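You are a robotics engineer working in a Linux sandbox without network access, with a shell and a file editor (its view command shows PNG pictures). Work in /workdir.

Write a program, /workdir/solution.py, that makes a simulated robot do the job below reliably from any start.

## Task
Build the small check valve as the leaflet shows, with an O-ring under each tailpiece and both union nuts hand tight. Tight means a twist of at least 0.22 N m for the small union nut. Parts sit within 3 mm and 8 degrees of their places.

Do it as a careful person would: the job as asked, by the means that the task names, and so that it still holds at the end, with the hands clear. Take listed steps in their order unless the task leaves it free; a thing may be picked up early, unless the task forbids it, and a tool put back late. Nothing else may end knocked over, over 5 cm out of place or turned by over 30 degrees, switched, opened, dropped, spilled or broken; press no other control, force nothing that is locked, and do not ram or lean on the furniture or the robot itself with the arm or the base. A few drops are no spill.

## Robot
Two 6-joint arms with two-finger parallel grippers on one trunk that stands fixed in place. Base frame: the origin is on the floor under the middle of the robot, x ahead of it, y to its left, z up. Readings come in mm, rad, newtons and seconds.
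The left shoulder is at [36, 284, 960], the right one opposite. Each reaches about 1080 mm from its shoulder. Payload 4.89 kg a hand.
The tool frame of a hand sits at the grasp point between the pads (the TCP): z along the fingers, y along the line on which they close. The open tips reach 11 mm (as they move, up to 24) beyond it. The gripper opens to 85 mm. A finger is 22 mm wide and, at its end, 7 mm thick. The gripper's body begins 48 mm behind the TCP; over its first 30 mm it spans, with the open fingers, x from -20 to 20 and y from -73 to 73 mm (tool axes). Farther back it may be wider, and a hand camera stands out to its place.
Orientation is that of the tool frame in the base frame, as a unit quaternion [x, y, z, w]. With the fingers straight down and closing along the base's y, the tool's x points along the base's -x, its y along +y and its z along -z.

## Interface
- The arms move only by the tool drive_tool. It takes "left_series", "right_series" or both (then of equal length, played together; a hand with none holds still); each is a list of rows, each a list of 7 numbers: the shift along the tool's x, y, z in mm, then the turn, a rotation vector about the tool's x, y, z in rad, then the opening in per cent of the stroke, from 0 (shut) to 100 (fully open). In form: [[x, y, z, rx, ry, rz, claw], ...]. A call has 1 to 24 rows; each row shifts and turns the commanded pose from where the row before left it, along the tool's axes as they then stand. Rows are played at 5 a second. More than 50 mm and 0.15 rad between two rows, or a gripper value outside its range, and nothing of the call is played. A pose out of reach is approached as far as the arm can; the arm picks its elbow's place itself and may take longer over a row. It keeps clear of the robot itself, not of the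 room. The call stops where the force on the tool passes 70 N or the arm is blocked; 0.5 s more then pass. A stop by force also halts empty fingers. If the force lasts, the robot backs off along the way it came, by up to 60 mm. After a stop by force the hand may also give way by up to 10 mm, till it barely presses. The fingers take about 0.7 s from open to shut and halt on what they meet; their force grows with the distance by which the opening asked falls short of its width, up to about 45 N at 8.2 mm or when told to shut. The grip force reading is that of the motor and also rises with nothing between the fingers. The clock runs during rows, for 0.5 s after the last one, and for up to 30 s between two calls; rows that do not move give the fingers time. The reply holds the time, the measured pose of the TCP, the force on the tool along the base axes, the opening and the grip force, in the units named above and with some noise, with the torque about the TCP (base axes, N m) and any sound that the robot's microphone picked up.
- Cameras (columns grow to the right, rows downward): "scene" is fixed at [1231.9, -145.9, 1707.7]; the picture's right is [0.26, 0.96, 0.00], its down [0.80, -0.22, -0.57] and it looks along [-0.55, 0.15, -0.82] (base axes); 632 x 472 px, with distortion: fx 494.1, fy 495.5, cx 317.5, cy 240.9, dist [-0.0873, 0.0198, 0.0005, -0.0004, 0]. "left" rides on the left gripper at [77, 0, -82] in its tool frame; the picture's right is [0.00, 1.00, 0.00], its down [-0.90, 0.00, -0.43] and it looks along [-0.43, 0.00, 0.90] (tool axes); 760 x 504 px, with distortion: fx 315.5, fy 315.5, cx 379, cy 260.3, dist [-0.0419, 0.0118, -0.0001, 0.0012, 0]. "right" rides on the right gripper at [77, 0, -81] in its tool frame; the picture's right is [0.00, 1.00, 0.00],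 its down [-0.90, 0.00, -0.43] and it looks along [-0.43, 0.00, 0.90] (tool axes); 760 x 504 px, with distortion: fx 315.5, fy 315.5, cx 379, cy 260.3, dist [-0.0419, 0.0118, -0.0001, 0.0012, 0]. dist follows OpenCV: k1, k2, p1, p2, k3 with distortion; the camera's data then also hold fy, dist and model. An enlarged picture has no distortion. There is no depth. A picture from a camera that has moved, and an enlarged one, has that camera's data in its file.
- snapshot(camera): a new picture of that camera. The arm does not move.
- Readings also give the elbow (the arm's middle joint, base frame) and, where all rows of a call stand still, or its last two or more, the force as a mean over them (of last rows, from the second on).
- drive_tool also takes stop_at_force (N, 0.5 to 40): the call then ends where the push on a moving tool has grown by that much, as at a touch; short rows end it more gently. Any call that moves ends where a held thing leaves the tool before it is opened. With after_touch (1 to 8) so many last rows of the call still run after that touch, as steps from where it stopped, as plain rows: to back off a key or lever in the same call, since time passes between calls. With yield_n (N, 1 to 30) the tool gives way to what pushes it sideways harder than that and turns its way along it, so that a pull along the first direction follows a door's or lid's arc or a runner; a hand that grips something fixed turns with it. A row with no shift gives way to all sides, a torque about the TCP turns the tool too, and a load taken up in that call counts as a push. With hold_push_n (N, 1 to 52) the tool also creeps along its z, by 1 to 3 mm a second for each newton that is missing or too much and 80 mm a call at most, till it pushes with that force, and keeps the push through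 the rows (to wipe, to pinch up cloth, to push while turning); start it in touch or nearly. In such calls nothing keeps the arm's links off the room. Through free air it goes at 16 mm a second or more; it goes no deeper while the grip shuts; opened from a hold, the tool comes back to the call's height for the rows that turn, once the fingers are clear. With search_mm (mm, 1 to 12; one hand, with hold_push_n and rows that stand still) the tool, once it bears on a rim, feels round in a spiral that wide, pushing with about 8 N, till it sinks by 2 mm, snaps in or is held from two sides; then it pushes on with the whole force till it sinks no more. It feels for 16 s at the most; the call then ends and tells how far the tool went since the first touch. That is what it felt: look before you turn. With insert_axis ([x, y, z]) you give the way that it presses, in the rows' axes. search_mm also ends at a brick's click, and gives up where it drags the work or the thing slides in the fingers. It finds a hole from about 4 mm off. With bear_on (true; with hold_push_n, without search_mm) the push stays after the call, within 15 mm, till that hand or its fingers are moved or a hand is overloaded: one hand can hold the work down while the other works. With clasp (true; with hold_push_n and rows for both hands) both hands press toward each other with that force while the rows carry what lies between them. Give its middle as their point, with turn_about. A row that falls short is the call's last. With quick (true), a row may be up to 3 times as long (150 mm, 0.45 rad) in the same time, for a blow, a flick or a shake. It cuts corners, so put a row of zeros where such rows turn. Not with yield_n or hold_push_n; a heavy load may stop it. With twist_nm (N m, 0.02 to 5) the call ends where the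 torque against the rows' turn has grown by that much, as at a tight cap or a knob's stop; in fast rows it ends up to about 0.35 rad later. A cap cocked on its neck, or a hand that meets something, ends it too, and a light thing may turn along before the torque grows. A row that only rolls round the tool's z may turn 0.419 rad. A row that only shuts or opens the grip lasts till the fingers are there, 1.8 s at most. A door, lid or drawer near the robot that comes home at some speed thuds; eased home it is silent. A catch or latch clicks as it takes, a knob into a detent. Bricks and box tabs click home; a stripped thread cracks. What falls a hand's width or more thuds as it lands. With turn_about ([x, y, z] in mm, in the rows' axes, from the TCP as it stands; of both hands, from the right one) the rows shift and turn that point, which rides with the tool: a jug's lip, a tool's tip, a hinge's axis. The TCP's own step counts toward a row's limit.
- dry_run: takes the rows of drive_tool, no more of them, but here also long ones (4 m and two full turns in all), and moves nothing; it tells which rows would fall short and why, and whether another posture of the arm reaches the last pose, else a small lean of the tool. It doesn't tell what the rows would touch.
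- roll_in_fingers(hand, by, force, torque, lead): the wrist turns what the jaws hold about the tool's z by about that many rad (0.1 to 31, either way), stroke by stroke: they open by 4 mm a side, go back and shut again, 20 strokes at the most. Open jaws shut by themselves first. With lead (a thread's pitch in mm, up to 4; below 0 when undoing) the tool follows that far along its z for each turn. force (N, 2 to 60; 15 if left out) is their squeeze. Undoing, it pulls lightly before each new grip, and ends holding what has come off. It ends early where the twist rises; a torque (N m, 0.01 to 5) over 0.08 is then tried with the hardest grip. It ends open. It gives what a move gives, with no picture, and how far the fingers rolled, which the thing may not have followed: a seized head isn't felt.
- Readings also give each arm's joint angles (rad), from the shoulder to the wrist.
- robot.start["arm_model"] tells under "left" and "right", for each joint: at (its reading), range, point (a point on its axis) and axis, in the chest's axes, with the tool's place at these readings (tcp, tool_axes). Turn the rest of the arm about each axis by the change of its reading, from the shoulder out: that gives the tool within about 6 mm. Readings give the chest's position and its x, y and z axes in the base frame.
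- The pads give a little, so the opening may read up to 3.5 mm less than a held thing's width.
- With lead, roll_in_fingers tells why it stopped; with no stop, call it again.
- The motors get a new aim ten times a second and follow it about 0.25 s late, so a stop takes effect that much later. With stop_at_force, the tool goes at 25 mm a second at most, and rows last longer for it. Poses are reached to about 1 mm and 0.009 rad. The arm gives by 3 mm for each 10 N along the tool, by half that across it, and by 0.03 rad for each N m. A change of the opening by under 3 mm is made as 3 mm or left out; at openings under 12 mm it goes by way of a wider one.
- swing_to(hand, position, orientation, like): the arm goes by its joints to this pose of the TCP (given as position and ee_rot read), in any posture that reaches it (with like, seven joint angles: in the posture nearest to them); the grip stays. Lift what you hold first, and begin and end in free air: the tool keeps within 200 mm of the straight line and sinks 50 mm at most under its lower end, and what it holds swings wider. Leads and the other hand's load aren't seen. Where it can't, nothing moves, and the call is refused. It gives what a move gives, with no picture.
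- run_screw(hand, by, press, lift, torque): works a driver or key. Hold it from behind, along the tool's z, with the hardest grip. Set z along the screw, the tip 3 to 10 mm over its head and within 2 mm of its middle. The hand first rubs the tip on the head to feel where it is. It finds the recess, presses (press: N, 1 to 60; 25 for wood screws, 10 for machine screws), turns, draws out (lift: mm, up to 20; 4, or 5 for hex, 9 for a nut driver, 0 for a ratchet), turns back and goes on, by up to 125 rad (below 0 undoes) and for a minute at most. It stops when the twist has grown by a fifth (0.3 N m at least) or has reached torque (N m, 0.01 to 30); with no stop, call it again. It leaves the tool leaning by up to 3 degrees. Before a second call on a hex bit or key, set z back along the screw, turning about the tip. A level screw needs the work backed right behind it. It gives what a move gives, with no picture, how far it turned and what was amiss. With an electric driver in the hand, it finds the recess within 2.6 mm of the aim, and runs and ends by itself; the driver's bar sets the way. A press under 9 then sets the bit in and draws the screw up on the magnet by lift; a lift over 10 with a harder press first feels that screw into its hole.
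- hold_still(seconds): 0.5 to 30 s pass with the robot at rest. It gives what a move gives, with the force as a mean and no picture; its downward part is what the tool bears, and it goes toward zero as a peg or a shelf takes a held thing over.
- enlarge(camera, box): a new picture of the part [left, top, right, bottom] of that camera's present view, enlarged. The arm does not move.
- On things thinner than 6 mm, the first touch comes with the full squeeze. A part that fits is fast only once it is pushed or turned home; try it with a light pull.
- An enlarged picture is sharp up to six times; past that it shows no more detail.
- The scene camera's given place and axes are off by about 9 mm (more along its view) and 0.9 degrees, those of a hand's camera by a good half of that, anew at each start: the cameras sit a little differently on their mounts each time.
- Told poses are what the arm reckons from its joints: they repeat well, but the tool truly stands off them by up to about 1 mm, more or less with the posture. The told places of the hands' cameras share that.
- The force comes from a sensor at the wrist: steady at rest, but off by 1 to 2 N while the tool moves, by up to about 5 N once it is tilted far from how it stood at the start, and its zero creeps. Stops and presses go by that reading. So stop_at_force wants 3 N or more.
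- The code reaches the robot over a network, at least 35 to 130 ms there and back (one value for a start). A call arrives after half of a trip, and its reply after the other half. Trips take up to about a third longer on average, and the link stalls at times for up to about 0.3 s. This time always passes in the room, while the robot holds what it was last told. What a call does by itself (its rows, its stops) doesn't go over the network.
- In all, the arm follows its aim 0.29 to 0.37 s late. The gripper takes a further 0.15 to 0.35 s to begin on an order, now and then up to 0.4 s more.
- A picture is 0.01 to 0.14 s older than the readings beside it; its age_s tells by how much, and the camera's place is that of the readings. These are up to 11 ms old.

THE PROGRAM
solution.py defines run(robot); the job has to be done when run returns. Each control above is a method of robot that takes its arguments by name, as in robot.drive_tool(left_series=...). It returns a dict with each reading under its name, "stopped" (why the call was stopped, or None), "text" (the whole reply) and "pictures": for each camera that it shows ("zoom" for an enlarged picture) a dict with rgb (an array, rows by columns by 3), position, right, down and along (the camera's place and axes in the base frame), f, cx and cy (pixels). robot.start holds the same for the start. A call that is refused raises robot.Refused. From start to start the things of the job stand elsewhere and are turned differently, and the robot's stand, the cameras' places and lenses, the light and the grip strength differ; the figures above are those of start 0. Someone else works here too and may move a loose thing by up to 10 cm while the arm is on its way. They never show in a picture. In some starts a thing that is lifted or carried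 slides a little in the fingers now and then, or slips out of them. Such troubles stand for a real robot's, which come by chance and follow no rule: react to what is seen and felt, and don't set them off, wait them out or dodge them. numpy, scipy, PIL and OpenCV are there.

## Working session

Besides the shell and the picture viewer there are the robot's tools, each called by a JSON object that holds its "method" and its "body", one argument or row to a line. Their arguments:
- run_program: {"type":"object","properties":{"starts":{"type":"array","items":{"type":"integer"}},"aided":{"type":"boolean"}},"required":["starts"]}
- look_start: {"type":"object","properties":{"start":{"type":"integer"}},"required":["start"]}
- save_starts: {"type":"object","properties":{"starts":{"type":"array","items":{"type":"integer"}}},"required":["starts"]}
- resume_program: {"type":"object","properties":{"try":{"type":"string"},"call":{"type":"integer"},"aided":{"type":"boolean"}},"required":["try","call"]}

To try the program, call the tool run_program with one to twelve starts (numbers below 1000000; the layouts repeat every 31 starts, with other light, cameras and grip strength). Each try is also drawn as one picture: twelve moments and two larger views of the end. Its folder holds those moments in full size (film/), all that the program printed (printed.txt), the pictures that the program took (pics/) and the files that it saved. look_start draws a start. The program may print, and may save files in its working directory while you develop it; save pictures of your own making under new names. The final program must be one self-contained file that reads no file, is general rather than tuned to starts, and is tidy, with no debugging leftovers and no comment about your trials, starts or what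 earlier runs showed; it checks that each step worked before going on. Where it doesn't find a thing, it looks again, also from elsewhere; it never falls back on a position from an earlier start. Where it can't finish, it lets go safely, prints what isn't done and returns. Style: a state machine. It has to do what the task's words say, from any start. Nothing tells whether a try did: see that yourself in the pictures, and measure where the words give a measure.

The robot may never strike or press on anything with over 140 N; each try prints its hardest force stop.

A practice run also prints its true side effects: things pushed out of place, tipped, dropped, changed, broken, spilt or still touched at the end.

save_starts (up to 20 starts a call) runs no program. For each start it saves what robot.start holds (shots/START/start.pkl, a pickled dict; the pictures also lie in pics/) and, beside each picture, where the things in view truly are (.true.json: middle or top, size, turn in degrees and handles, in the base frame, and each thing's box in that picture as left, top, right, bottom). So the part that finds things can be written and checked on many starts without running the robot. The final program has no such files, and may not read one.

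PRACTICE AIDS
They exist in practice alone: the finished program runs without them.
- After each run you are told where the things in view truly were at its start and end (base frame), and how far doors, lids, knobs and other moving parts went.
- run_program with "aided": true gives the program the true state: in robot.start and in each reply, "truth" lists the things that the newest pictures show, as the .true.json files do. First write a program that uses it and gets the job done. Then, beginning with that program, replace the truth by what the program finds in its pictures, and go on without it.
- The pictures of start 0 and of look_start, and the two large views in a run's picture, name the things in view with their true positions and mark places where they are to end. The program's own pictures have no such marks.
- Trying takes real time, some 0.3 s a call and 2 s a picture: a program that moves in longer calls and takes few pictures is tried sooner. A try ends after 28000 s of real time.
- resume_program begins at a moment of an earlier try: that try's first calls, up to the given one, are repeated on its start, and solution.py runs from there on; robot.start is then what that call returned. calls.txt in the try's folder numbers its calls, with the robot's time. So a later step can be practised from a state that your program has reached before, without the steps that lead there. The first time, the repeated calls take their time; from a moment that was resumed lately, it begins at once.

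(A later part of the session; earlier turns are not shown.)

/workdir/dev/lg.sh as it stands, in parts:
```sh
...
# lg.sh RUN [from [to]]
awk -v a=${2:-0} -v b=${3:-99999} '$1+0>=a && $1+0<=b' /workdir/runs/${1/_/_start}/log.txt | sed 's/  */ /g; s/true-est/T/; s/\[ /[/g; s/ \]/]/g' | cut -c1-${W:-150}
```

{"method": "run_program", "body": {
  "starts": [127,128,131,134,135,136,138,158,159,162,165,166],
  "aided": true
}}

```text
start 127: the program ran to its end; ended at 333 s after 182 calls; force stops 0; side effects: none; picture: runs/046_start127/film.png
truly, at the start (base frame, mm): clear valve body middle [767.0, -38.0, 823.0], turned -87.0 degrees; grey ball cage middle [933.0, -129.0, 795.0], turned -157.0 degrees; orange check ball middle [713.0, -128.0, 783.0], turned 158.0 degrees; thick seat seal middle [845.0, -160.0, 781.0], turned 0.0 degrees; small tailpiece middle [592.0, -35.0, 783.0], turned 7.0 degrees; small tailpiece middle [588.0, -216.0, 780.0], turned -166.0 degrees; white seat carrier middle [620.0, -117.0, 783.0], turned -164.0 degrees; thin o-ring middle [515.0, -65.0, 780.0], turned 0.0 degrees; small union nut middle [920.0, -65.0, 782.0], turned 0.0 degrees; thin o-ring middle [515.0, -150.0, 780.0], turned 0.0 degrees; small union nut middle [937.0, -227.0, 777.0], turned -57.0 degrees; inlet tailpiece middle [528.0, 156.0, 791.0], turned 66.0 degrees; inlet union nut middle [545.0, 148.0, 791.0], turned -114.0 degrees; valve leaflet middle [574.0, 377.0, 893.0], turned 1.0 degrees; clear check valve middle [600.0, 124.0, 791.0], turned 66.0 degrees; outlet union nut middle [656.0, 99.0, 791.0], turned 66.0 degrees
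truly, at the end (base frame, mm): clear valve body middle [772.0, 239.0, 784.0], turned -85.0 degrees; grey ball cage middle [933.0, -129.0, 795.0], turned -157.0 degrees; orange check ball middle [713.0, -128.0, 783.0], turned 158.0 degrees; thick seat seal middle [845.0, -160.0, 781.0], turned 0.0 degrees; small tailpiece middle [592.0, -35.0, 783.0], turned 7.0 degrees; small tailpiece middle [588.0, -216.0, 780.0], turned -166.0 degrees; white seat carrier middle [620.0, -117.0, 783.0], turned -164.0 degrees; thin o-ring middle [515.0, -65.0, 780.0], turned 0.0 degrees; small union nut middle [920.0, -65.0, 782.0], turned 0.0 degrees; thin o-ring middle [515.0, -150.0, 780.0], turned 0.0 degrees; small union nut middle [937.0, -227.0, 777.0], turned -57.0 degrees; valve leaflet middle [574.0, 377.0, 893.0], turned 1.0 degrees
truly, parts that move: desk sign back leaf turns from -20 (shut) to 0 (open) degrees: 0 at the start, -6.8 to 0 on the way, -6.8 at the end
stand: the right arm was stopped: stopped in row 20 (right hand): the held thing left the tool; the commanded pose is now the measured one
survey: the valve's body is not in sight
survey: the valve's body is not in sight
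survey: the valve's body is not in sight
survey: the valve's body is not in sight
not done: O-ring

start 128: the program ran to its end; ended at 664 s after 406 calls; force stops 0; side effects: none; picture: runs/046_start128/film.png
truly, at the start (base frame, mm): clear valve body middle [718.0, 63.0, 823.0], turned 77.0 degrees; grey ball cage middle [746.0, -19.0, 796.0], turned -71.0 degrees; orange check ball middle [589.0, 36.0, 781.0], turned -121.0 degrees; thick seat seal middle [795.0, -10.0, 781.0], turned 0.0 degrees; small tailpiece middle [530.0, 58.0, 783.0], turned -92.0 degrees; small tailpiece middle [634.0, -66.0, 780.0], turned 15.0 degrees; white seat carrier middle [591.0, 127.0, 783.0], turned 164.0 degrees; thin o-ring middle [465.0, 85.0, 780.0], turned 0.0 degrees; small union nut middle [803.0, 104.0, 782.0], turned 1.0 degrees; thin o-ring middle [465.0, 0.0, 780.0], turned 0.0 degrees; small union nut middle [973.0, -25.0, 782.0], turned 95.0 degrees; clear check valve middle [550.0, 274.0, 791.0], turned 66.0 degrees; outlet union nut middle [606.0, 249.0, 791.0], turned 66.0 degrees; outlet tailpiece middle [623.0, 241.0, 791.0], turned -114.0 degrees; inlet union nut middle [495.0, 298.0, 791.0], turned -114.0 degrees; inlet tailpiece middle [478.0, 306.0, 791.0], turned 66.0 degrees
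truly, at the end (base frame, mm): clear valve body middle [689.0, 38.0, 823.0], turned 23.0 degrees; grey ball cage middle [746.0, -19.0, 796.0], turned -71.0 degrees; orange check ball middle [589.0, 36.0, 781.0], turned -121.0 degrees; thick seat seal middle [795.0, -10.0, 781.0], turned 0.0 degrees; small tailpiece middle [530.0, 58.0, 783.0], turned -92.0 degrees; small tailpiece middle [634.0, -66.0, 780.0], turned 15.0 degrees; white seat carrier middle [591.0, 127.0, 783.0], turned 164.0 degrees; thin o-ring middle [689.0, 38.0, 874.0], turned -172.0 degrees; small union nut middle [803.0, 104.0, 782.0], turned 1.0 degrees; thin o-ring middle [465.0, 0.0, 780.0], turned 0.0 degrees; small union nut middle [973.0, -25.0, 782.0], turned 95.0 degrees; valve leaflet middle [514.0, 500.0, 893.0], turned 0.0 degrees
truly, parts that move: desk sign back leaf turns from -20 (shut) to 0 (open) degrees: 0 at the start, 0 to 0 on the way, 0 at the end

start 131: the program ran to its end; ended at 568 s after 355 calls; force stops 0; side effects: none; picture: runs/046_start131/film.png
truly, at the start (base frame, mm): clear valve body middle [668.0, 125.0, 823.0], turned -76.0 degrees; grey ball cage middle [756.0, 50.0, 795.0], turned -27.0 degrees; orange check ball middle [503.0, 193.0, 771.0], turned 117.0 degrees; thick seat seal middle [745.0, -10.0, 781.0], turned 0.0 degrees; small tailpiece middle [483.0, 145.0, 780.0], turned -13.0 degrees; small tailpiece middle [568.0, -66.0, 780.0], turned -15.0 degrees; white seat carrier middle [677.0, 48.0, 785.0], turned -13.0 degrees; thin o-ring middle [415.0, 85.0, 780.0], turned 0.0 degrees; small union nut middle [820.0, 85.0, 782.0], turned 0.0 degrees; thin o-ring middle [415.0, 0.0, 780.0], turned 0.0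 degrees; small union nut middle [896.0, 52.0, 782.0], turned -95.0 degrees; valve leaflet middle [473.0, 516.0, 893.0], turned 2.0 degrees; inlet union nut middle [445.0, 298.0, 791.0], turned -114.0 degrees; inlet tailpiece middle [428.0, 306.0, 791.0], turned 66.0 degrees; clear check valve middle [500.0, 274.0, 791.0], turned 66.0 degrees; outlet union nut middle [556.0, 249.0, 791.0], turned 66.0 degrees
truly, at the end (base frame, mm): clear valve body middle [625.0, 1.0, 823.0], turned -26.0 degrees; grey ball cage middle [756.0, 50.0, 795.0], turned -27.0 degrees; orange check ball middle [503.0, 193.0, 771.0], turned 117.0 degrees; thick seat seal middle [745.0, -10.0, 781.0], turned 0.0 degrees; small tailpiece middle [483.0, 145.0, 780.0], turned -13.0 degrees; small tailpiece middle [568.0, -66.0, 780.0], turned -15.0 degrees; white seat carrier middle [677.0, 48.0, 785.0], turned -13.0 degrees; thin o-ring middle [625.0, 1.0, 874.0], turned 61.0 degrees; small union nut middle [820.0, 85.0, 782.0], turned 0.0 degrees; thin o-ring middle [414.0, 0.0, 780.0], turned 0.0 degrees; small union nut middle [896.0, 52.0, 782.0], turned -95.0 degrees; plywood valve board middle [650.0, 40.0, 769.0], turned 0.0 degrees; outlet tailpiece middle [573.0, 241.0, 791.0], turned -114.0 degrees; outlet union nut middle [556.0, 249.0, 791.0], turned 66.0 degrees; clear check valve middle [500.0, 274.0, 791.0], turned 66.0 degrees; blue parts tray middle [875.0, 215.0, 770.0], turned 2.0 degrees
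truly, parts that move: desk sign back leaf turns from -20 (shut) to 0 (open) degrees: 0 at the start, 0 to 0 on the way, 0 at the end
insert: the right arm was stopped: stopped in row 1 (right hand): the held thing left the tool; the commanded pose is now the measured one
Traceback (most recent call last):
  File "solution.py", line 2170, in run
    try: state=job.step(state)
               ~~~~~~~~^^^^^^^
  File "solution.py", line 1674, in step
    return getattr(self, state.name.lower())()
           ~~~~~~~~~~~~~~~~~~~~~~~~~~~~~~~~~^^
  File "solution.py", line 2202, in _fe
    try: o=_Fe(s)
           ~~~^^^
  File "solution.py", line 1810, in fetch
    bench, kind = self.bench, self.todo[0]
                              ~~~~~~~~~^^^
IndexError: list index out of range

start 134: the program ran to its end; ended at 905 s after 559 calls; force stops 0; side effects: none; picture: runs/046_start134/film.png
truly, at the start (base frame, mm): clear valve body middle [673.0, -85.0, 823.0], turned 127.0 degrees; grey ball cage middle [845.0, 112.0, 774.0], turned 179.0 degrees; orange check ball middle [736.0, 104.0, 771.0], turned -46.0 degrees; thick seat seal middle [845.0, -60.0, 781.0], turned 0.0 degrees; small tailpiece middle [589.0, 51.0, 783.0], turned 126.0 degrees; small tailpiece middle [586.0, -30.0, 783.0], turned -166.0 degrees; white seat carrier middle [655.0, 72.0, 783.0], turned -23.0 degrees; thin o-ring middle [515.0, 35.0, 780.0], turned 0.0 degrees; small union nut middle [818.0, 24.0, 783.0], turned 77.0 degrees; thin o-ring middle [515.0, -50.0, 780.0], turned 0.0 degrees; small union nut middle [947.0, -116.0, 779.0], turned -55.0 degrees; inlet union nut middle [545.0, 248.0, 791.0], turned -114.0 degrees; inlet tailpiece middle [528.0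, 256.0, 791.0], turned 66.0 degrees; clear check valve middle [600.0, 224.0, 791.0], turned 66.0 degrees; outlet union nut middle [656.0, 199.0, 791.0], turned 66.0 degrees; outlet tailpiece middle [673.0, 191.0, 791.0], turned -114.0 degrees
truly, at the end (base frame, mm): clear valve body middle [731.0, -53.0, 823.0], turned 53.0 degrees; grey ball cage middle [845.0, 112.0, 774.0], turned 179.0 degrees; orange check ball middle [736.0, 104.0, 771.0], turned -46.0 degrees; thick seat seal middle [845.0, -60.0, 781.0], turned 0.0 degrees; small tailpiece middle [589.0, 51.0, 783.0], turned 126.0 degrees; small tailpiece middle [654.0, 19.0, 783.0], turned -160.0 degrees; white seat carrier middle [655.0, 72.0, 783.0], turned -23.0 degrees; thin o-ring middle [731.0, -53.0, 879.0], turned -87.0 degrees; small union nut middle [819.0, 24.0, 783.0], turned 77.0 degrees; thin o-ring middle [741.0, -55.0, 877.0], turned -133.0 degrees; small union nut middle [947.0, -116.0, 779.0], turned -55.0 degrees; valve leaflet middle [577.0, 478.0, 893.0], turned 0.0 degrees
truly, parts that move: desk sign back leaf turns from -20 (shut) to 0 (open) degrees: 0 at the start, 0 to 0 on the way, 0 at the end
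stand: the right arm was stopped: stopped in row 13 (right hand): the held thing left the tool; the commanded pose is now the measured one
insert: the right arm was stopped: stopped in row 16 (right hand): the held thing left the tool; the commanded pose is now the measured one
insert: the right arm was stopped: stopped in row 3 (right hand): the held thing left the tool; the commanded pose is now the measured one
press: the left arm was stopped: stopped in row 1 (left hand): the held thing left the tool; the commanded pose is now the measured one
press: the O-ring stands 4.8 mm proud
not done: O-ring

start 135: the program ran to its end; ended at 876 s after 542 calls; force stops 1, the hardest at 70 N; side effects: none; picture: runs/046_start135/film.png
truly, at the start (base frame, mm): clear valve body middle [705.0, 89.0, 823.0], turned -27.0 degrees; grey ball cage middle [792.0, 54.0, 795.0], turned -143.0 degrees; orange check ball middle [612.0, 151.0, 771.0], turned -121.0 degrees; thick seat seal middle [795.0, -10.0, 781.0], turned 0.0 degrees; small tailpiece middle [549.0, 104.0, 783.0], turned 137.0 degrees; small tailpiece middle [689.0, -47.0, 784.0], turned -35.0 degrees; white seat carrier middle [582.0, 41.0, 783.0], turned -93.0 degrees; thin o-ring middle [465.0, 85.0, 780.0], turned 0.0 degrees; small union nut middle [870.0, 85.0, 782.0], turned 0.0 degrees; thin o-ring middle [465.0, 0.0, 780.0], turned 0.0 degrees; small union nut middle [969.0, -18.0, 782.0], turned -41.0 degrees; inlet union nut middle [495.0, 298.0, 791.0], turned -114.0 degrees; inlet tailpiece middle [478.0, 306.0, 791.0], turned 66.0 degrees; valve leaflet middle [514.0, 528.0, 893.0], turned 0.0 degrees; clear check valve middle [550.0, 274.0, 791.0], turned 66.0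 degrees; outlet union nut middle [606.0, 249.0, 791.0], turned 66.0 degrees
truly, at the end (base frame, mm): clear valve body middle [709.0, -2.0, 823.0], turned -109.0 degrees; grey ball cage middle [792.0, 56.0, 795.0], turned -150.0 degrees; orange check ball middle [612.0, 151.0, 771.0], turned -121.0 degrees; thick seat seal middle [795.0, -10.0, 781.0], turned 0.0 degrees; small tailpiece middle [549.0, 104.0, 783.0], turned 137.0 degrees; small tailpiece middle [689.0, -48.0, 784.0], turned -35.0 degrees; white seat carrier middle [582.0, 41.0, 783.0], turned -94.0 degrees; thin o-ring middle [683.0, 72.0, 773.0], turned -152.0 degrees; small union nut middle [870.0, 85.0, 782.0], turned 0.0 degrees; thin o-ring middle [709.0, -2.0, 874.0], turned -35.0 degrees; small union nut middle [969.0, -18.0, 782.0], turned -41.0 degrees; valve leaflet middle [514.0, 528.0, 893.0], turned 0.0 degrees
truly, parts that move: desk sign back leaf turns from -20 (shut) to 0 (open) degrees: 0 at the start, 0 to 0 on the way, 0 at the end
insert: the right arm was stopped: stopped in row 1 (right hand): the held thing left the tool; the commanded pose is now the measured one
insert: the right arm was stopped: stopped in row 3 (right hand): the held thing left the tool; the commanded pose is now the measured one
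fetch: no O-ring is at [711.  42. 877.]

start 136: the program ran to its end; ended at 782 s after 501 calls; force stops 0; side effects: none; picture: runs/046_start136/film.png
truly, at the start (base frame, mm): clear valve body middle [724.0, -42.0, 823.0], turned -27.0 degrees; grey ball cage middle [799.0, -97.0, 796.0], turned -13.0 degrees; orange check ball middle [656.0, -111.0, 781.0], turned -33.0 degrees; thick seat seal middle [845.0, -160.0, 781.0], turned 0.0 degrees; small tailpiece middle [598.0, -23.0, 783.0], turned 0.0 degrees; small tailpiece middle [598.0, -217.0, 780.0], turned 58.0 degrees; white seat carrier middle [736.0, -137.0, 785.0], turned -165.0 degrees; thin o-ring middle [515.0, -65.0, 780.0], turned 0.0 degrees; small union nut middle [903.0, -148.0, 782.0], turned -100.0 degrees; thin o-ring middle [515.0, -150.0, 780.0], turned 0.0 degrees; small union nut middle [939.0, -62.0, 782.0], turned -69.0 degrees; inlet union nut middle [545.0, 148.0, 791.0], turned -114.0 degrees; inlet tailpiece middle [528.0, 156.0, 791.0], turned 66.0 degrees; clear check valve middle [600.0, 124.0, 791.0], turned 66.0 degrees; outlet union nut middle [656.0, 99.0, 791.0], turned 66.0 degrees; outlet tailpiece middle [673.0, 91.0, 791.0], turned -114.0 degrees
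truly, at the end (base frame, mm): clear valve body middle [722.0, -70.0, 823.0], turned 97.0 degrees; grey ball cage middle [799.0, -97.0, 796.0], turned -13.0 degrees; orange check ball middle [656.0, -111.0, 781.0], turned -33.0 degrees; thick seat seal middle [845.0, -160.0, 781.0], turned 0.0 degrees; small tailpiece middle [598.0, -23.0, 783.0], turned 0.0 degrees; small tailpiece middle [598.0, -217.0, 780.0], turned 58.0 degrees; white seat carrier middle [736.0, -137.0, 785.0], turned -165.0 degrees; thin o-ring middle [515.0, -65.0, 780.0], turned 0.0 degrees; small union nut middle [903.0, -148.0, 782.0], turned -100.0 degrees; thin o-ring middle [722.0, -70.0, 874.0], turned -25.0 degrees; small union nut middle [939.0, -62.0, 782.0], turned -69.0 degrees; valve leaflet middle [572.0, 373.0, 893.0], turned 1.0 degrees
truly, parts that move: desk sign back leaf turns from -20 (shut) to 0 (open) degrees: 0 at the start, 0 to 0 on the way, 0 at the end
insert: the right arm was stopped: stopped in row 2 (right hand): the held thing left the tool; the commanded pose is now the measured one
insert: the O-ring does not sit properly in the fingers
fetch: no O-ring is at [720. -74. 877.]

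start 138: the program ran to its end; ended at 869 s after 533 calls; force stops 0; side effects: none; picture: runs/046_start138/film.png
truly, at the start (base frame, mm): clear valve body middle [734.0, -34.0, 823.0], turned -79.0 degrees; grey ball cage middle [805.0, 22.0, 795.0], turned 123.0 degrees; orange check ball middle [661.0, -58.0, 783.0], turned -130.0 degrees; thick seat seal middle [795.0, -110.0, 781.0], turned 0.0 degrees; small tailpiece middle [527.0, -90.0, 783.0], turned -164.0 degrees; small tailpiece middle [849.0, -149.0, 783.0], turned 167.0 degrees; white seat carrier middle [727.0, 30.0, 783.0], turned 161.0 degrees; thin o-ring middle [465.0, -15.0, 780.0], turned 0.0 degrees; small union nut middle [870.0, -15.0, 782.0], turned 0.0 degrees; thin o-ring middle [465.0, -100.0, 780.0], turned 0.0 degrees; small union nut middle [962.0, -39.0, 782.0], turned 42.0 degrees; clear check valve middle [550.0, 174.0, 791.0], turned 66.0 degrees; inlet union nut middle [495.0, 198.0, 791.0], turned -114.0 degrees; outlet union nut middle [606.0, 149.0, 791.0], turned 66.0 degrees; inlet tailpiece middle [478.0, 206.0, 791.0], turned 66.0 degrees; outlet tailpiece middle [623.0, 141.0, 791.0], turned -114.0 degrees
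truly, at the end (base frame, mm): clear valve body middle [734.0, -54.0, 823.0], turned 152.0 degrees; grey ball cage middle [805.0, 22.0, 795.0], turned 123.0 degrees; orange check ball middle [661.0, -58.0, 783.0], turned -131.0 degrees; thick seat seal middle [795.0, -110.0, 781.0], turned 0.0 degrees; small tailpiece middle [527.0, -90.0, 783.0], turned -164.0 degrees; small tailpiece middle [849.0, -149.0, 783.0], turned 167.0 degrees; white seat carrier middle [727.0, 30.0, 783.0], turned 161.0 degrees; thin o-ring middle [734.0, -54.0, 874.0], turned -20.0 degrees; small union nut middle [870.0, -15.0, 782.0], turned 0.0 degrees; thin o-ring middle [688.0, -73.0, 773.0], turned -92.0 degrees; small union nut middle [962.0, -39.0, 782.0], turned 42.0 degrees; valve leaflet middle [517.0, 396.0, 893.0], turned -1.0 degrees
truly, parts that move: desk sign back leaf turns from -20 (shut) to 0 (open) degrees: 0 at the start, 0 to 0 on the way, 0 at the end
insert: the right arm was stopped: stopped in row 5 (right hand): the held thing left the tool; the commanded pose is now the measured one
check: the O-ring is not in its place
insert: the right arm was stopped: stopped in row 3 (right hand): the held thing left the tool; the commanded pose is now the measured one
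insert: the right arm was stopped: stopped in row 3 (right hand): the held thing left the tool; the commanded pose is now the measured one

start 158: the program ran to its end; ended at 607 s after 380 calls; force stops 2, the hardest at 77 N; side effects: none; picture: runs/046_start158/film.png
truly, at the start (base frame, mm): clear valve body middle [767.0, -38.0, 823.0], turned -87.0 degrees; grey ball cage middle [933.0, -129.0, 795.0], turned -157.0 degrees; orange check ball middle [713.0, -128.0, 783.0], turned 158.0 degrees; thick seat seal middle [845.0, -160.0, 781.0], turned 0.0 degrees; small tailpiece middle [592.0, -35.0, 783.0], turned 7.0 degrees; small tailpiece middle [588.0, -216.0, 780.0], turned -166.0 degrees; white seat carrier middle [620.0, -117.0, 783.0], turned -164.0 degrees; thin o-ring middle [515.0, -65.0, 780.0], turned 0.0 degrees; small union nut middle [920.0, -65.0, 782.0], turned 0.0 degrees; thin o-ring middle [515.0, -150.0, 780.0], turned 0.0 degrees; small union nut middle [937.0, -227.0, 777.0], turned -57.0 degrees; inlet union nut middle [545.0, 148.0, 791.0], turned -114.0 degrees; inlet tailpiece middle [528.0, 156.0, 791.0], turned 66.0 degrees; clear check valve middle [600.0, 124.0, 791.0], turned 66.0 degrees; outlet union nut middle [656.0, 99.0, 791.0], turned 66.0 degrees; outlet tailpiece middle [673.0, 91.0, 791.0], turned -114.0 degrees
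truly, at the end (base frame, mm): clear valve body middle [731.0, -76.0, 823.0], turned -148.0 degrees; grey ball cage middle [933.0, -129.0, 795.0], turned -157.0 degrees; orange check ball middle [714.0, -131.0, 783.0], turned 159.0 degrees; thick seat seal middle [845.0, -160.0, 781.0], turned 0.0 degrees; small tailpiece middle [592.0, -35.0, 783.0], turned 7.0 degrees; small tailpiece middle [588.0, -216.0, 780.0], turned -166.0 degrees; white seat carrier middle [620.0, -117.0, 783.0], turned -164.0 degrees; thin o-ring middle [714.0, -127.0, 773.0], turned 135.0 degrees; small union nut middle [920.0, -65.0, 782.0], turned 0.0 degrees; thin o-ring middle [731.0, -76.0, 874.0], turned 73.0 degrees; small union nut middle [937.0, -227.0, 777.0], turned -57.0 degrees; plywood valve board middle [750.0, -110.0, 769.0], turned 0.0 degrees; outlet tailpiece middle [673.0, 91.0, 791.0], turned -114.0 degrees; outlet union nut middle [656.0, 99.0, 791.0], turned 66.0 degrees; clear check valve middle [600.0, 124.0, 791.0], turned 66.0 degrees; inlet union nut middle [545.0, 148.0, 791.0], turned -114.0 degrees
truly, parts that move: desk sign back leaf turns from -20 (shut) to 0 (open) degrees: 0 at the start, 0 to 0 on the way, 0 at the end
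insert: the right arm was stopped: stopped in row 2 (right hand): the force on the tool passed its limit at 77 N (the readings are from after the stop); the commanded pose is now the measured one
fetch: the right arm was stopped: stopped in row 3 (right hand): the held thing left the tool; the commanded pose is now the measured one
Traceback (most recent call last):
  File "solution.py", line 2170, in run
    try: state=job.step(state)
               ~~~~~~~~^^^^^^^
  File "solution.py", line 1674, in step
    return getattr(self, state.name.lower())()
           ~~~~~~~~~~~~~~~~~~~~~~~~~~~~~~~~~^^
  File "solution.py", line 2202, in _fe
    try: o=_Fe(s)
           ~~~^^^
  File "solution.py", line 1810, in fetch
    bench, kind = self.bench, self.todo[0]
                              ~~~~~~~~~^^^
IndexError: list index out of range

start 159: the program ran to its end; ended at 772 s after 460 calls; force stops 1, the hardest at 70 N; side effects: none; picture: runs/046_start159/film.png
truly, at the start (base frame, mm): clear valve body middle [718.0, 63.0, 823.0], turned 77.0 degrees; grey ball cage middle [746.0, -19.0, 796.0], turned -71.0 degrees; orange check ball middle [589.0, 36.0, 781.0], turned -121.0 degrees; thick seat seal middle [795.0, -10.0, 781.0], turned 0.0 degrees; small tailpiece middle [530.0, 58.0, 783.0], turned -92.0 degrees; small tailpiece middle [634.0, -66.0, 780.0], turned 15.0 degrees; white seat carrier middle [591.0, 127.0, 783.0], turned 164.0 degrees; thin o-ring middle [465.0, 85.0, 780.0], turned 0.0 degrees; small union nut middle [803.0, 104.0, 782.0], turned 1.0 degrees; thin o-ring middle [465.0, 0.0, 780.0], turned 0.0 degrees; small union nut middle [973.0, -25.0, 782.0], turned 95.0 degrees; clear check valve middle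 [550.0, 274.0, 791.0], turned 66.0 degrees; outlet union nut middle [606.0, 249.0, 791.0], turned 66.0 degrees; outlet tailpiece middle [623.0, 241.0, 791.0], turned -114.0 degrees; valve leaflet middle [514.0, 500.0, 893.0], turned 0.0 degrees; inlet union nut middle [495.0, 298.0, 791.0], turned -114.0 degrees
truly, at the end (base frame, mm): clear valve body middle [693.0, 50.0, 823.0], turned 15.0 degrees; grey ball cage middle [746.0, -19.0, 796.0], turned -71.0 degrees; orange check ball middle [589.0, 36.0, 781.0], turned -121.0 degrees; thick seat seal middle [795.0, -10.0, 781.0], turned 0.0 degrees; small tailpiece middle [530.0, 58.0, 783.0], turned -92.0 degrees; small tailpiece middle [634.0, -66.0, 780.0], turned 15.0 degrees; white seat carrier middle [591.0, 127.0, 783.0], turned 165.0 degrees; thin o-ring middle [686.0, 38.0, 876.0], turned -107.0 degrees; small union nut middle [803.0, 104.0, 782.0], turned 1.0 degrees; thin o-ring middle [681.0, 52.0, 879.0], turned -81.0 degrees; small union nut middle [973.0, -25.0, 782.0], turned 95.0 degrees; valve leaflet middle [514.0, 500.0, 893.0], turned 0.0 degrees
truly, parts that move: desk sign back leaf turns from -20 (shut) to 0 (open) degrees: 0 at the start, 0 to 0 on the way, 0 at the end
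insert: the O-ring does not sit properly in the fingers
insert: the O-ring does not sit properly in the fingers
fetch: no O-ring is at [684.  50. 879.]
check: the O-ring is not in its place
fetch: no O-ring is in sight
not done: O-ring

start 162: the program ran to its end; ended at 787 s after 487 calls; force stops 0; side effects: none; picture: runs/046_start162/film.png
truly, at the start (base frame, mm): clear valve body middle [668.0, 125.0, 823.0], turned -76.0 degrees; grey ball cage middle [756.0, 50.0, 795.0], turned -27.0 degrees; orange check ball middle [503.0, 193.0, 771.0], turned 117.0 degrees; thick seat seal middle [745.0, -10.0, 781.0], turned 0.0 degrees; small tailpiece middle [483.0, 145.0, 780.0], turned -13.0 degrees; small tailpiece middle [568.0, -66.0, 780.0], turned -15.0 degrees; white seat carrier middle [677.0, 48.0, 785.0], turned -13.0 degrees; thin o-ring middle [415.0, 85.0, 780.0], turned 0.0 degrees; small union nut middle [820.0, 85.0, 782.0], turned 0.0 degrees; thin o-ring middle [415.0, 0.0, 780.0], turned 0.0 degrees; small union nut middle [896.0, 52.0, 782.0], turned -95.0 degrees; outlet union nut middle [556.0, 249.0, 791.0], turned 66.0 degrees; clear check valve middle [500.0, 274.0, 791.0], turned 66.0 degrees; outlet tailpiece middle [573.0, 241.0, 791.0], turned -114.0 degrees; valve leaflet middle [473.0, 516.0, 893.0], turned 2.0 degrees; inlet union nut middle [445.0, 298.0, 791.0], turned -114.0 degrees
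truly, at the end (base frame, mm): clear valve body middle [619.0, -3.0, 823.0], turned -151.0 degrees; grey ball cage middle [756.0, 50.0, 795.0], turned -27.0 degrees; orange check ball middle [503.0, 193.0, 771.0], turned 117.0 degrees; thick seat seal middle [745.0, -10.0, 781.0], turned 0.0 degrees; small tailpiece middle [483.0, 145.0, 780.0], turned -13.0 degrees; small tailpiece middle [568.0, -66.0, 780.0], turned -15.0 degrees; white seat carrier middle [677.0, 48.0, 785.0], turned -13.0 degrees; thin o-ring middle [490.0, 53.0, 771.0], turned 70.0 degrees; small union nut middle [820.0, 85.0, 782.0], turned 0.0 degrees; thin o-ring middle [700.0, 16.0, 773.0], turned -134.0 degrees; small union nut middle [896.0, 52.0, 782.0], turned -95.0 degrees; valve leaflet middle [473.0, 516.0, 893.0], turned 2.0 degrees
truly, parts that move: desk sign back leaf turns from -20 (shut) to 0 (open) degrees: 0 at the start, 0 to 0 on the way, 0 at the end
insert: the right arm was stopped: stopped in row 16 (right hand): the held thing left the tool; the commanded pose is now the measured one
insert: the O-ring does not go onto the valve
not done: O-ring

start 165: the program ran to its end; ended at 705 s after 461 calls; force stops 0; side effects: none; picture: runs/046_start165/film.png
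truly, at the start (base frame, mm): clear valve body middle [673.0, -85.0, 823.0], turned 127.0 degrees; grey ball cage middle [845.0, 112.0, 774.0], turned 179.0 degrees; orange check ball middle [736.0, 104.0, 771.0], turned -46.0 degrees; thick seat seal middle [845.0, -60.0, 781.0], turned 0.0 degrees; small tailpiece middle [589.0, 51.0, 783.0], turned 126.0 degrees; small tailpiece middle [586.0, -30.0, 783.0], turned -166.0 degrees; white seat carrier middle [655.0, 72.0, 783.0], turned -23.0 degrees; thin o-ring middle [515.0, 35.0, 780.0], turned 0.0 degrees; small union nut middle [818.0, 24.0, 783.0], turned 77.0 degrees; thin o-ring middle [515.0, -50.0, 780.0], turned 0.0 degrees; small union nut middle [947.0, -116.0, 779.0], turned -55.0 degrees; clear check valve middle [600.0, 224.0, 791.0], turned 66.0 degrees; outlet union nut middle [656.0, 199.0, 791.0], turned 66.0 degrees; inlet union nut middle [545.0, 248.0, 791.0], turned -114.0 degrees; outlet tailpiece middle [673.0, 191.0, 791.0], turned -114.0 degrees; inlet tailpiece middle [528.0, 256.0, 791.0], turned 66.0 degrees
truly, at the end (base frame, mm): clear valve body middle [717.0, -55.0, 823.0], turned 80.0 degrees; grey ball cage middle [845.0, 112.0, 774.0], turned 179.0 degrees; orange check ball middle [736.0, 104.0, 771.0], turned -46.0 degrees; thick seat seal middle [845.0, -60.0, 781.0], turned 0.0 degrees; small tailpiece middle [589.0, 51.0, 783.0], turned 126.0 degrees; small tailpiece middle [586.0, -30.0, 783.0], turned -166.0 degrees; white seat carrier middle [655.0, 72.0, 783.0], turned -24.0 degrees; thin o-ring middle [717.0, -55.0, 874.0], turned 52.0 degrees; small union nut middle [819.0, 24.0, 783.0], turned 77.0 degrees; thin o-ring middle [515.0, -50.0, 780.0], turned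 0.0 degrees; small union nut middle [947.0, -116.0, 779.0], turned -55.0 degrees; valve leaflet middle [577.0, 478.0, 893.0], turned 0.0 degrees
truly, parts that move: desk sign back leaf turns from -20 (shut) to 0 (open) degrees: 0 at the start, 0 to 0 on the way, 0 at the end
stand: the right arm was stopped: stopped in row 5 (right hand): the held thing left the tool; the commanded pose is now the measured one

start 166: the program ran to its end; ended at 920 s after 552 calls; force stops 1, the hardest at 70 N; side effects: cv ring b on the floor; picture: runs/046_start166/film.png
truly, at the start (base frame, mm): clear valve body middle [705.0, 89.0, 823.0], turned -27.0 degrees; grey ball cage middle [792.0, 54.0, 795.0], turned -143.0 degrees; orange check ball middle [612.0, 151.0, 771.0], turned -121.0 degrees; thick seat seal middle [795.0, -10.0, 781.0], turned 0.0 degrees; small tailpiece middle [549.0, 104.0, 783.0], turned 137.0 degrees; small tailpiece middle [689.0, -47.0, 784.0], turned -35.0 degrees; white seat carrier middle [582.0, 41.0, 783.0], turned -93.0 degrees; thin o-ring middle [465.0, 85.0, 780.0], turned 0.0 degrees; small union nut middle [870.0, 85.0, 782.0], turned 0.0 degrees; thin o-ring middle [465.0, 0.0, 780.0], turned 0.0 degrees; small union nut middle [969.0, -18.0, 782.0], turned -41.0 degrees; red desk sign middle [779.0, 396.0, 807.0], turned -16.0 degrees; desk sign back leaf middle [785.0, 415.0, 807.0], turned to 0.0 degrees (shut -20.0, open 0.0); outlet tailpiece middle [623.0, 241.0, 791.0], turned -114.0 degrees; outlet union nut middle [606.0, 249.0, 791.0], turned 66.0 degrees; clear check valve middle [550.0, 274.0, 791.0], turned 66.0 degrees
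truly, at the end (base frame, mm): clear valve body middle [715.0, 56.0, 823.0], turned -124.0 degrees; grey ball cage middle [793.0, 56.0, 795.0], turned -153.0 degrees; orange check ball middle [612.0, 151.0, 771.0], turned -121.0 degrees; thick seat seal middle [795.0, -10.0, 781.0], turned 0.0 degrees; small tailpiece middle [549.0, 104.0, 783.0], turned 137.0 degrees; small tailpiece middle [689.0, -47.0, 784.0], turned -35.0 degrees; white seat carrier middle [582.0, 41.0, 783.0], turned -94.0 degrees; thin o-ring middle [671.0, 74.0, 773.0], turned 28.0 degrees; small union nut middle [870.0, 85.0, 782.0], turned 0.0 degrees; thin o-ring middle [569.0, -379.0, 1.0], turned -67.0 degrees; small union nut middle [969.0, -18.0, 782.0], turned -42.0 degrees; valve leaflet middle [514.0, 528.0, 893.0], turned 0.0 degrees
truly, parts that move: desk sign back leaf turns from -20 (shut) to 0 (open) degrees: 0 at the start, 0 to 0 on the way, 0 at the end
insert: the right arm was stopped: stopped in row 1 (right hand): the force on the tool passed its limit at 70 N (the readings are from after the stop); the commanded pose is now the measured one
check: the O-ring is not in its place
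insert: the right arm was stopped: stopped in row 3 (right hand): the held thing left the tool; the commanded pose is now the measured one
insert: the O-ring does not go onto the valve
not done: O-ring
```

```bash
cd /workdir; for s in 128 131 134 135 136 138 158 159 162 165 166; do echo "-- $s"; grep "RES\|limit" runs/046_start$s/log.txt | sed 's/  */ /g; s/^[0-9]* [0-9]*s //; s/RES //; s/\[ /[/; s/ \]/]/; s/shut //; s/pick ok [0-9] [0-9.]* /^/; s/place [0-9] //' | cut -c1-60 | tr '\n' ';' ; echo; done
```

```text
-- 128
^z 780;0.0 w 6.4 [-0.5 -1.3 1.2] 0;^z 876;0.0 w 6.4 [0.1 -0. 1.2] 0;^z 877;3.5 w 5.3 [0.9 2.6 1.2] 0;^z 877;0.0 w 5.5 [2.1 -0.2 1.2] 0;^z 878;0.0 w 5.3 [2.7 0.7 1.2] 0;^z 878;0.0 w 5.9 [0. 0.7 1.2] 0;^z 878;3.5 w 5.9 [0.4 0.6 0.2] 0;== PRESS O-ring;
-- 131
^z 780;0.0 w 6.4 [0.1 0.1 1.4] 0;^z 875;3.5 w 6.1 [0.7 0.2 1.4] 0;^z 876;^z 876;3.5 w 6.1 [0.1 0.6 1.4] 0;^z 877;0.0 w 4.3 [3.5 -3. 0.4] 0;== PRESS O-ring;
-- 134
^z 781;3.5 w 6.4 [-0. 0.2 0.8] 0;^z 878;^z 781;0.0 w 6.4 [-0.3 0.3 0.8] 0;^z 878;0.0 w 4.5 [-0.2 -0.3 0.8] 0;^z 878;0.0 w 4.5 [-0.4 0. 0.8] 0;^z 878;^z 772;0.0 w 5.6 [-0.9 -0.5 2.8] 13;== PRESS O-ring;== PRESS O-ring;
-- 135
^z 780;0.0 w 6.3 [-0.3 -0.4 1.5] 0;^z 877;^z 877;3.5 w 5.9 [0.5 -0.1 1.5] 0;^z 876;^z 780;3.5 w 6.3 [0.5 -0.5 1.5] 0;^z 878;!! stopped in row 1 (right hand): the force on the tool pass;0.0 w 5.2 [0.1 0.1 1.5] 0;pick FAIL 7 3.5 z 877 no O-ring is at [711. 42. 877.];== PRESS O-ring;
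-- 136
^z 780;0.0 w 6.5 [-1.6 -1.4 1.] 0;^z 878;^z 877;3.5 w 6.1 [0. 0.6 1.] 0;^z 878;3.5 w 6.5 [0.4 -0.1 1.] 0;^z 878;pick FAIL 6 0.0 z 876 no O-ring is at [720. -74. 877.];^z 878;0.0 w 4.8 [-0.8 -0.5 0.] 0;== PRESS O-ring;
-- 138
^z 781;0.0 w 6.4 [-0.1 -0.1 0.3] 0;^z 878;^z 781;3.5 w 6.4 [-0.6 0.3 0.3] 0;^z 879;0.0 w 3.6 [-26.2 -8.8 -17.7] 83;^z 773;^z 773;^z 878;0.0 w 4.8 [-0.6 0.4 -2.7] 180;== PRESS O-ring;
-- 158
^z 780;!! stopped in row 2 (right hand): the force on the tool pass;PRINT insert: the right arm was stopped: stopped in row 2 (r;^z 780;3.5 w 6.3 [-1.3 -1.1 1.] 0;pick FAIL 3 3.5 z 875 the right arm was stopped: stopped in ;^z 878;3.5 w 6.0 [-0.3 -0. 1.] 0;!! stopped in row 3 (right hand): the force on the tool pass;^z 877;3.5 w 3.9 [7.1 -0. -2.] 0;== PRESS O-ring;
-- 159
^z 780;3.5 w 6.4 [-0.2 -1.2 1.2] 0;!! stopped in row 1 (right hand): the force on the tool pass;^z 877;^z 780;3.5 w 6.4 [0. 0.2 3.2] 8;^z 879;pick FAIL 5 0.0 z 879 no O-ring is at [684. 50. 879.];^z 879;3.5 w 2.8 [-9.1 -1.9 3.2] 12;pick FAIL 7 0.0 z None no O-ring is in sight;
-- 162
^z 780;0.0 w 6.5 [0.1 -0.3 1.3] 0;^z 877;0.0 w 5.5 [1.1 0.8 1.3] 0;^z 878;^z 780;0.0 w 6.5 [0.2 -0.6 1.3] 0;^z 878;3.5 w 6.5 [1.1 0.1 1.3] 0;^z 878;0.0 w 4.8 [0.7 -0.6 1.3] 0;^z 877;
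-- 165
^z 780;0.0 w 6.3 [-0.1 -1.1 1.1] 0;^z 877;0.0 w 5.0 [-0.1 0.3 1.1] 0;^z 877;0.0 w 4.3 [-0.8 -1.7 1.1] 0;^z 877;3.5 w 5.6 [-1.7 1.3 1.1] 0;^z 876;3.5 w 5.9 [-0.3 0.3 1.1] 0;^z 877;0.0 w 6.3 [0.1 0.5 1.1] 0;^z 877;0.0 w 5.0 [-0. -0.5 0.1] 0;== PRESS O-ring;
-- 166
^z 780;0.0 w 6.3 [-0.4 0.3 1.3] 0;^z 877;!! stopped in row 1 (right hand): the force on the tool pass;PRINT insert: the right arm was stopped: stopped in row 1 (r;^z 761;3.5 w 4.8 [-40.7 14.7 -102.7] 180;^z 780;0.0 w 6.3 [-0.9 -1.4 1.3] 0;^z 877;3.5 w 5.7 [-0.3 0.1 1.3] 0;^z 877;^z 877;
```

```bash
cd /workdir; ls; ls dev; wc -l dev/p*.py; cat dev/mk.sh; ls runs | tail -30
```

```text
dev
pics
runs
shots
solution.py
start0
base.py
cal0.py
data.py
e1.py
e10.py
e11.py
e12.py
e13.py
e14.py
e15.py
e16.py
e17.py
e18.py
e19.py
e2.py
e3.py
e4.py
e5.py
e6.py
e7.py
e8.py
e9.py
ed.py
fit0.py
layouts.py
lg.sh
lib.py
meas1.py
meas2.py
meas3.py
meas4.py
mk.sh
mont.py
mv.sh
p1_geom.py
p2_vision.py
p3_arm.py
p4_bench.py
p5_survey.py
p6_parts.py
p7_hands.py
p8_job.py
show.py
t1.py
t10.py
t11.py
t12.py
t13.py
t14.py
t15.py
t2.py
t3.py
t4.py
t5.py
t6.py
t7.py
t8.py
t9.py
t_kin.py
tw.py
why.py
x_ring.py
x_ring2.py
xlib.py
xlib_old.py
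   157 dev/p1_geom.py
   331 dev/p2_vision.py
   181 dev/p3_arm.py
   203 dev/p4_bench.py
   187 dev/p5_survey.py
   162 dev/p6_parts.py
   380 dev/p7_hands.py
   447 dev/p8_job.py
  2048 total
#!/bin/bash
# mk.sh [resume.pkl ...]: development build; mk.sh final: the final program
cd /workdir; cat dev/p[0-9]_*.py > solution.py
if [ "$1" != final ]; then cat dev/xlib.py >> solution.py; [ -n "$1" ] && echo "RESUME=['/workdir/'+p for p in '$*'.split()]" >> solution.py; fi
python3 -c "exec(open('solution.py').read())"; python3 -m pyflakes solution.py 2>/dev/null | head
041_start70
041_start73
041_start74
042_start65
043_start68
044_start94
045_start100
045_start101
045_start103
045_start104
045_start105
045_start107
045_start125
045_start93
045_start96
045_start97
045_start98
045_start99
046_start127
046_start128
046_start131
046_start134
046_start135
046_start136
046_start138
046_start158
046_start159
046_start162
046_start165
046_start166
```

```bash
cd /workdir; cat dev/p3_arm.py
```

```text
# ---------------------------------------------------------------- one arm

class Setback(Exception):
    """A step did not work out; the job goes on with a fresh look."""


class NoView(Setback):
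    """The camera has no place from which to see something."""


class Arm:
    """Motion, grip and camera of one hand. Both arms share one dict of readings."""
    REACH = 845             # from its base, with the tool pointing down

    def __init__(self, robot, side, readings, model):
        self.robot, self.side, self.readings = robot, side, readings
        self.chain = Chain(model, Pose(vec(*readings["chest position"]), np.array(readings["chest axes"]).T))
        self.outward = np.sign(self.chain.base[1])
        self.home = vec(0.45 * self.outward * self.chain.axes[0, 2], -0.05, 1.4, 1.6, np.pi / 2, 0)
        self.mount = CAMERA_MOUNT
        self.lens = readings["pictures"][side]
        self.white = np.percentile(self.lens["rgb"].reshape(-1, 3), 85, axis=0)
        self.opening = min(self.width, STROKE)
        self.aim = self.pose
        self.held = None
        self.heard = ""

    def _read(self, name):
        return np.array(self.readings[f"{self.side}_{name}"], float)

    @property
    def pose(self):
        return Pose(self._read("position"), Rotation.from_quat(self._read("ee_rot")).as_matrix())

    @property
    def q(self):
        return self._read("joint angles")[Chain.JOINTS]

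    @property
    def parked(self):
        return abs(self.q - self.home).max() < 0.1

    @property
    def yaw(self):
        return bearing(-self.pose.R[:, 0])

    @property
    def width(self):
        return float(self._read("width"))

    @property
    def spread(self):
        return max(self.opening, self.width)

    @property
    def moment(self):
        return self._read("moment")

    def play(self, steps, **options):
        """Plays (shift, turn) steps in the tool's axes. Gives why the robot stopped, or None."""
        rows = [[*map(float, step), float(np.clip(100 * self.opening / STROKE, 0, 100))] for step in steps]
        for begin in range(0, len(rows), 24):
            reply = self.robot.drive_tool(**{f"{self.side}_series": rows[begin:begin + 24]}, **options)
            self.readings.update(reply)
            self.heard += reply.get("heard") or ""
            if reply["stopped"]:
                self.aim = self.pose
                return reply["stopped"]
        return None

    def follow(self, poses, speed=150.0, spin=0.6, **options):
        """Goes through the poses at the given mm/s and rad/s."""
        steps, last = [], self.aim
        for pose in poses:
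            count = int(max(norm(pose.p - last.p) / speed, norm(rotvec(last.R.T @ pose.R)) / spin) * 5) + 1
            for a, b in itertools.pairwise(last.toward(pose, k / count) for k in range(count + 1)):
                steps.append(np.r_[a.local(b.p), rotvec(a.R.T @ b.R)])
            last = pose
        self.aim = last
        stopped = self.play(steps, **options)
        self.aim = self.aim.toward(self.pose, 1.0 if norm(self.aim.p - self.pose.p) > 1.5 else 0.25)
        return stopped

    def move(self, *poses, speed=150.0, exact=False):
        """A move through free air; an exact one is corrected till the reading agrees."""
        stopped = self.follow(poses, speed)
        if stopped and "left the tool" in stopped and not self.held:
            stopped = self.follow(poses[-1:], speed)
        for _ in range(4):
            if stopped or norm(self.pose.p - poses[-1].p) < (0.7 if exact else 4):
                break
            stopped = self.follow(poses[-1:], speed)
        if stopped or norm(self.pose.p - poses[-1].p) > 8:
            raise Setback(f"the {self.side} arm was stopped: {stopped}")

    def feel(self, pose, speed, force):
        """Goes toward the pose till it touches something. Tells whether it did."""
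        stopped = self.follow([pose], speed, stop_at_force=force)
        self.aim = self.pose
        return bool(stopped)

    def push(self, force, rows):
        self.play(np.zeros((rows, 6)), hold_push_n=force)

    def ease(self, force):
        """Ends a push of this force; the arm's aim then still lies deeper than its tool."""
        self.play([(0, 0, -0.2 * force, 0, 0, 0)] * 2)
        self.aim = self.pose

    def roll(self, angle, step=0.4, lead=0.0, pause=0, **options):
        """Turns the tool about its own axis, going on by lead for each full turn. Gives why it stopped, or None."""
        count, advance = int(abs(angle) / step) + 1, lead * angle / (2 * np.pi)
        self.aim = self.aim * Pose(UP * advance, rot(UP * angle))
        return self.play([(0, 0, advance / count, 0, 0, angle / count)] * count + [np.zeros(6)] * pause, **options)

    def wrist_room(self, way, limit=2.8):
        """The roll, that way round (1 or -1), that takes the wrist to its limit."""
        tool, _, axes = self.chain.forward(self.q)
        return way * limit - np.sign(axes[5] @ tool.z) * self.q[5]

    def swing(self, route):
        """Goes through these sets of joint angles."""
        self.move(*(self.chain.forward(q)[0] for q in joint_steps(route, 0.1)[1:]), speed=100 if self.held else 240)

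    def rest(self, rows=2):
        self.play(np.zeros((rows, 6)))

    def grip(self, opening):
        self.opening = float(np.clip(opening, 0, STROKE))
        self.rest(1)

    def look(self, point=None, radius=None):
        """A picture of all that the camera sees, or an enlarged one of the surroundings of a point."""
        if point is None:
            picture = self.robot.snapshot(camera=self.side)["pictures"][self.side]
        else:
            whole = View(self.lens, self.pose, self.mount, self.width, self.white)
            half = vec(whole.extent[0] / whole.extent[1], 1) * np.clip(1.1 * radius * whole.scale(point), 42, 245)
            low = np.clip(whole.project(point) - half, 0, whole.extent - 2 * half)
            picture = self.robot.enlarge(camera=self.side, box=[*map(float, low), *map(float, low + 2 * half)])
            picture = picture["pictures"]["zoom"]
        axes = Rotation.from_matrix(np.column_stack([picture[k] for k in ("right", "down", "along")])).as_matrix()
        return View(picture, Pose(self.pose.p, axes @ CAMERA_AXES.T), self.mount, self.width, self.white)

    def aiming(self, point, azimuth, slant, distance, bias=0.0):
        """The tool's pose for a look at the point, slanting down toward azimuth; bias moves it up in the picture."""
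        sight, axis = (heading(azimuth) * np.sin(angle) - UP * np.cos(angle) for angle in (slant, slant + bias))
        return Pose(point - distance * sight, axes_from(axis, heading(azimuth + np.pi / 2))) * self.mount.inverse()

    def placing(self, foot, yaw, pitch=0.0):
        """The tool's pose that brings the held part's foot there, upright or pitched about the fingers' line."""
        part = self.held.pose
        return Pose(foot, rot(UP * yaw) @ rot(Y * pitch)) * Pose(part.p, axes_from(part.z, np.cross(Y, part.z))).inverse()

    def facing(self, point):
        return bearing(point - self.chain.base)

    def distance(self, point):
        return norm((point - self.chain.base)[:2])

    def reaches(self, point):
        """Whether the arm can work straight down on this point."""
        return self.distance(point) < self.REACH

    def spheres(self, q):
        """The tool's pose, and spheres (x, y, z, radius) round the arm from the elbow to the flange."""
        tool, points, _ = self.chain.forward(q)
        centres = np.r_[np.linspace(points[2], points[3], 7), [points[4], tool.at((0, 0, -242)), points[5]]]
        return tool, np.c_[centres, [66, 50, 50, 50, 50, 50, 62, 62, 62, 48]]


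def joint_steps(route, step):
    legs = [np.linspace(a, b, int(abs(b - a).max() / step) + 2)[1:] for a, b in itertools.pairwise(route)]
    return np.concatenate([route[:1], *legs])


def tool_down(point, yaw):
    """The tool pointing down; at yaw 0 the camera is on the robot's side and the fingers close along y."""
    return Pose(np.asarray(point, float), axes_from(-UP, -heading(yaw)))
```

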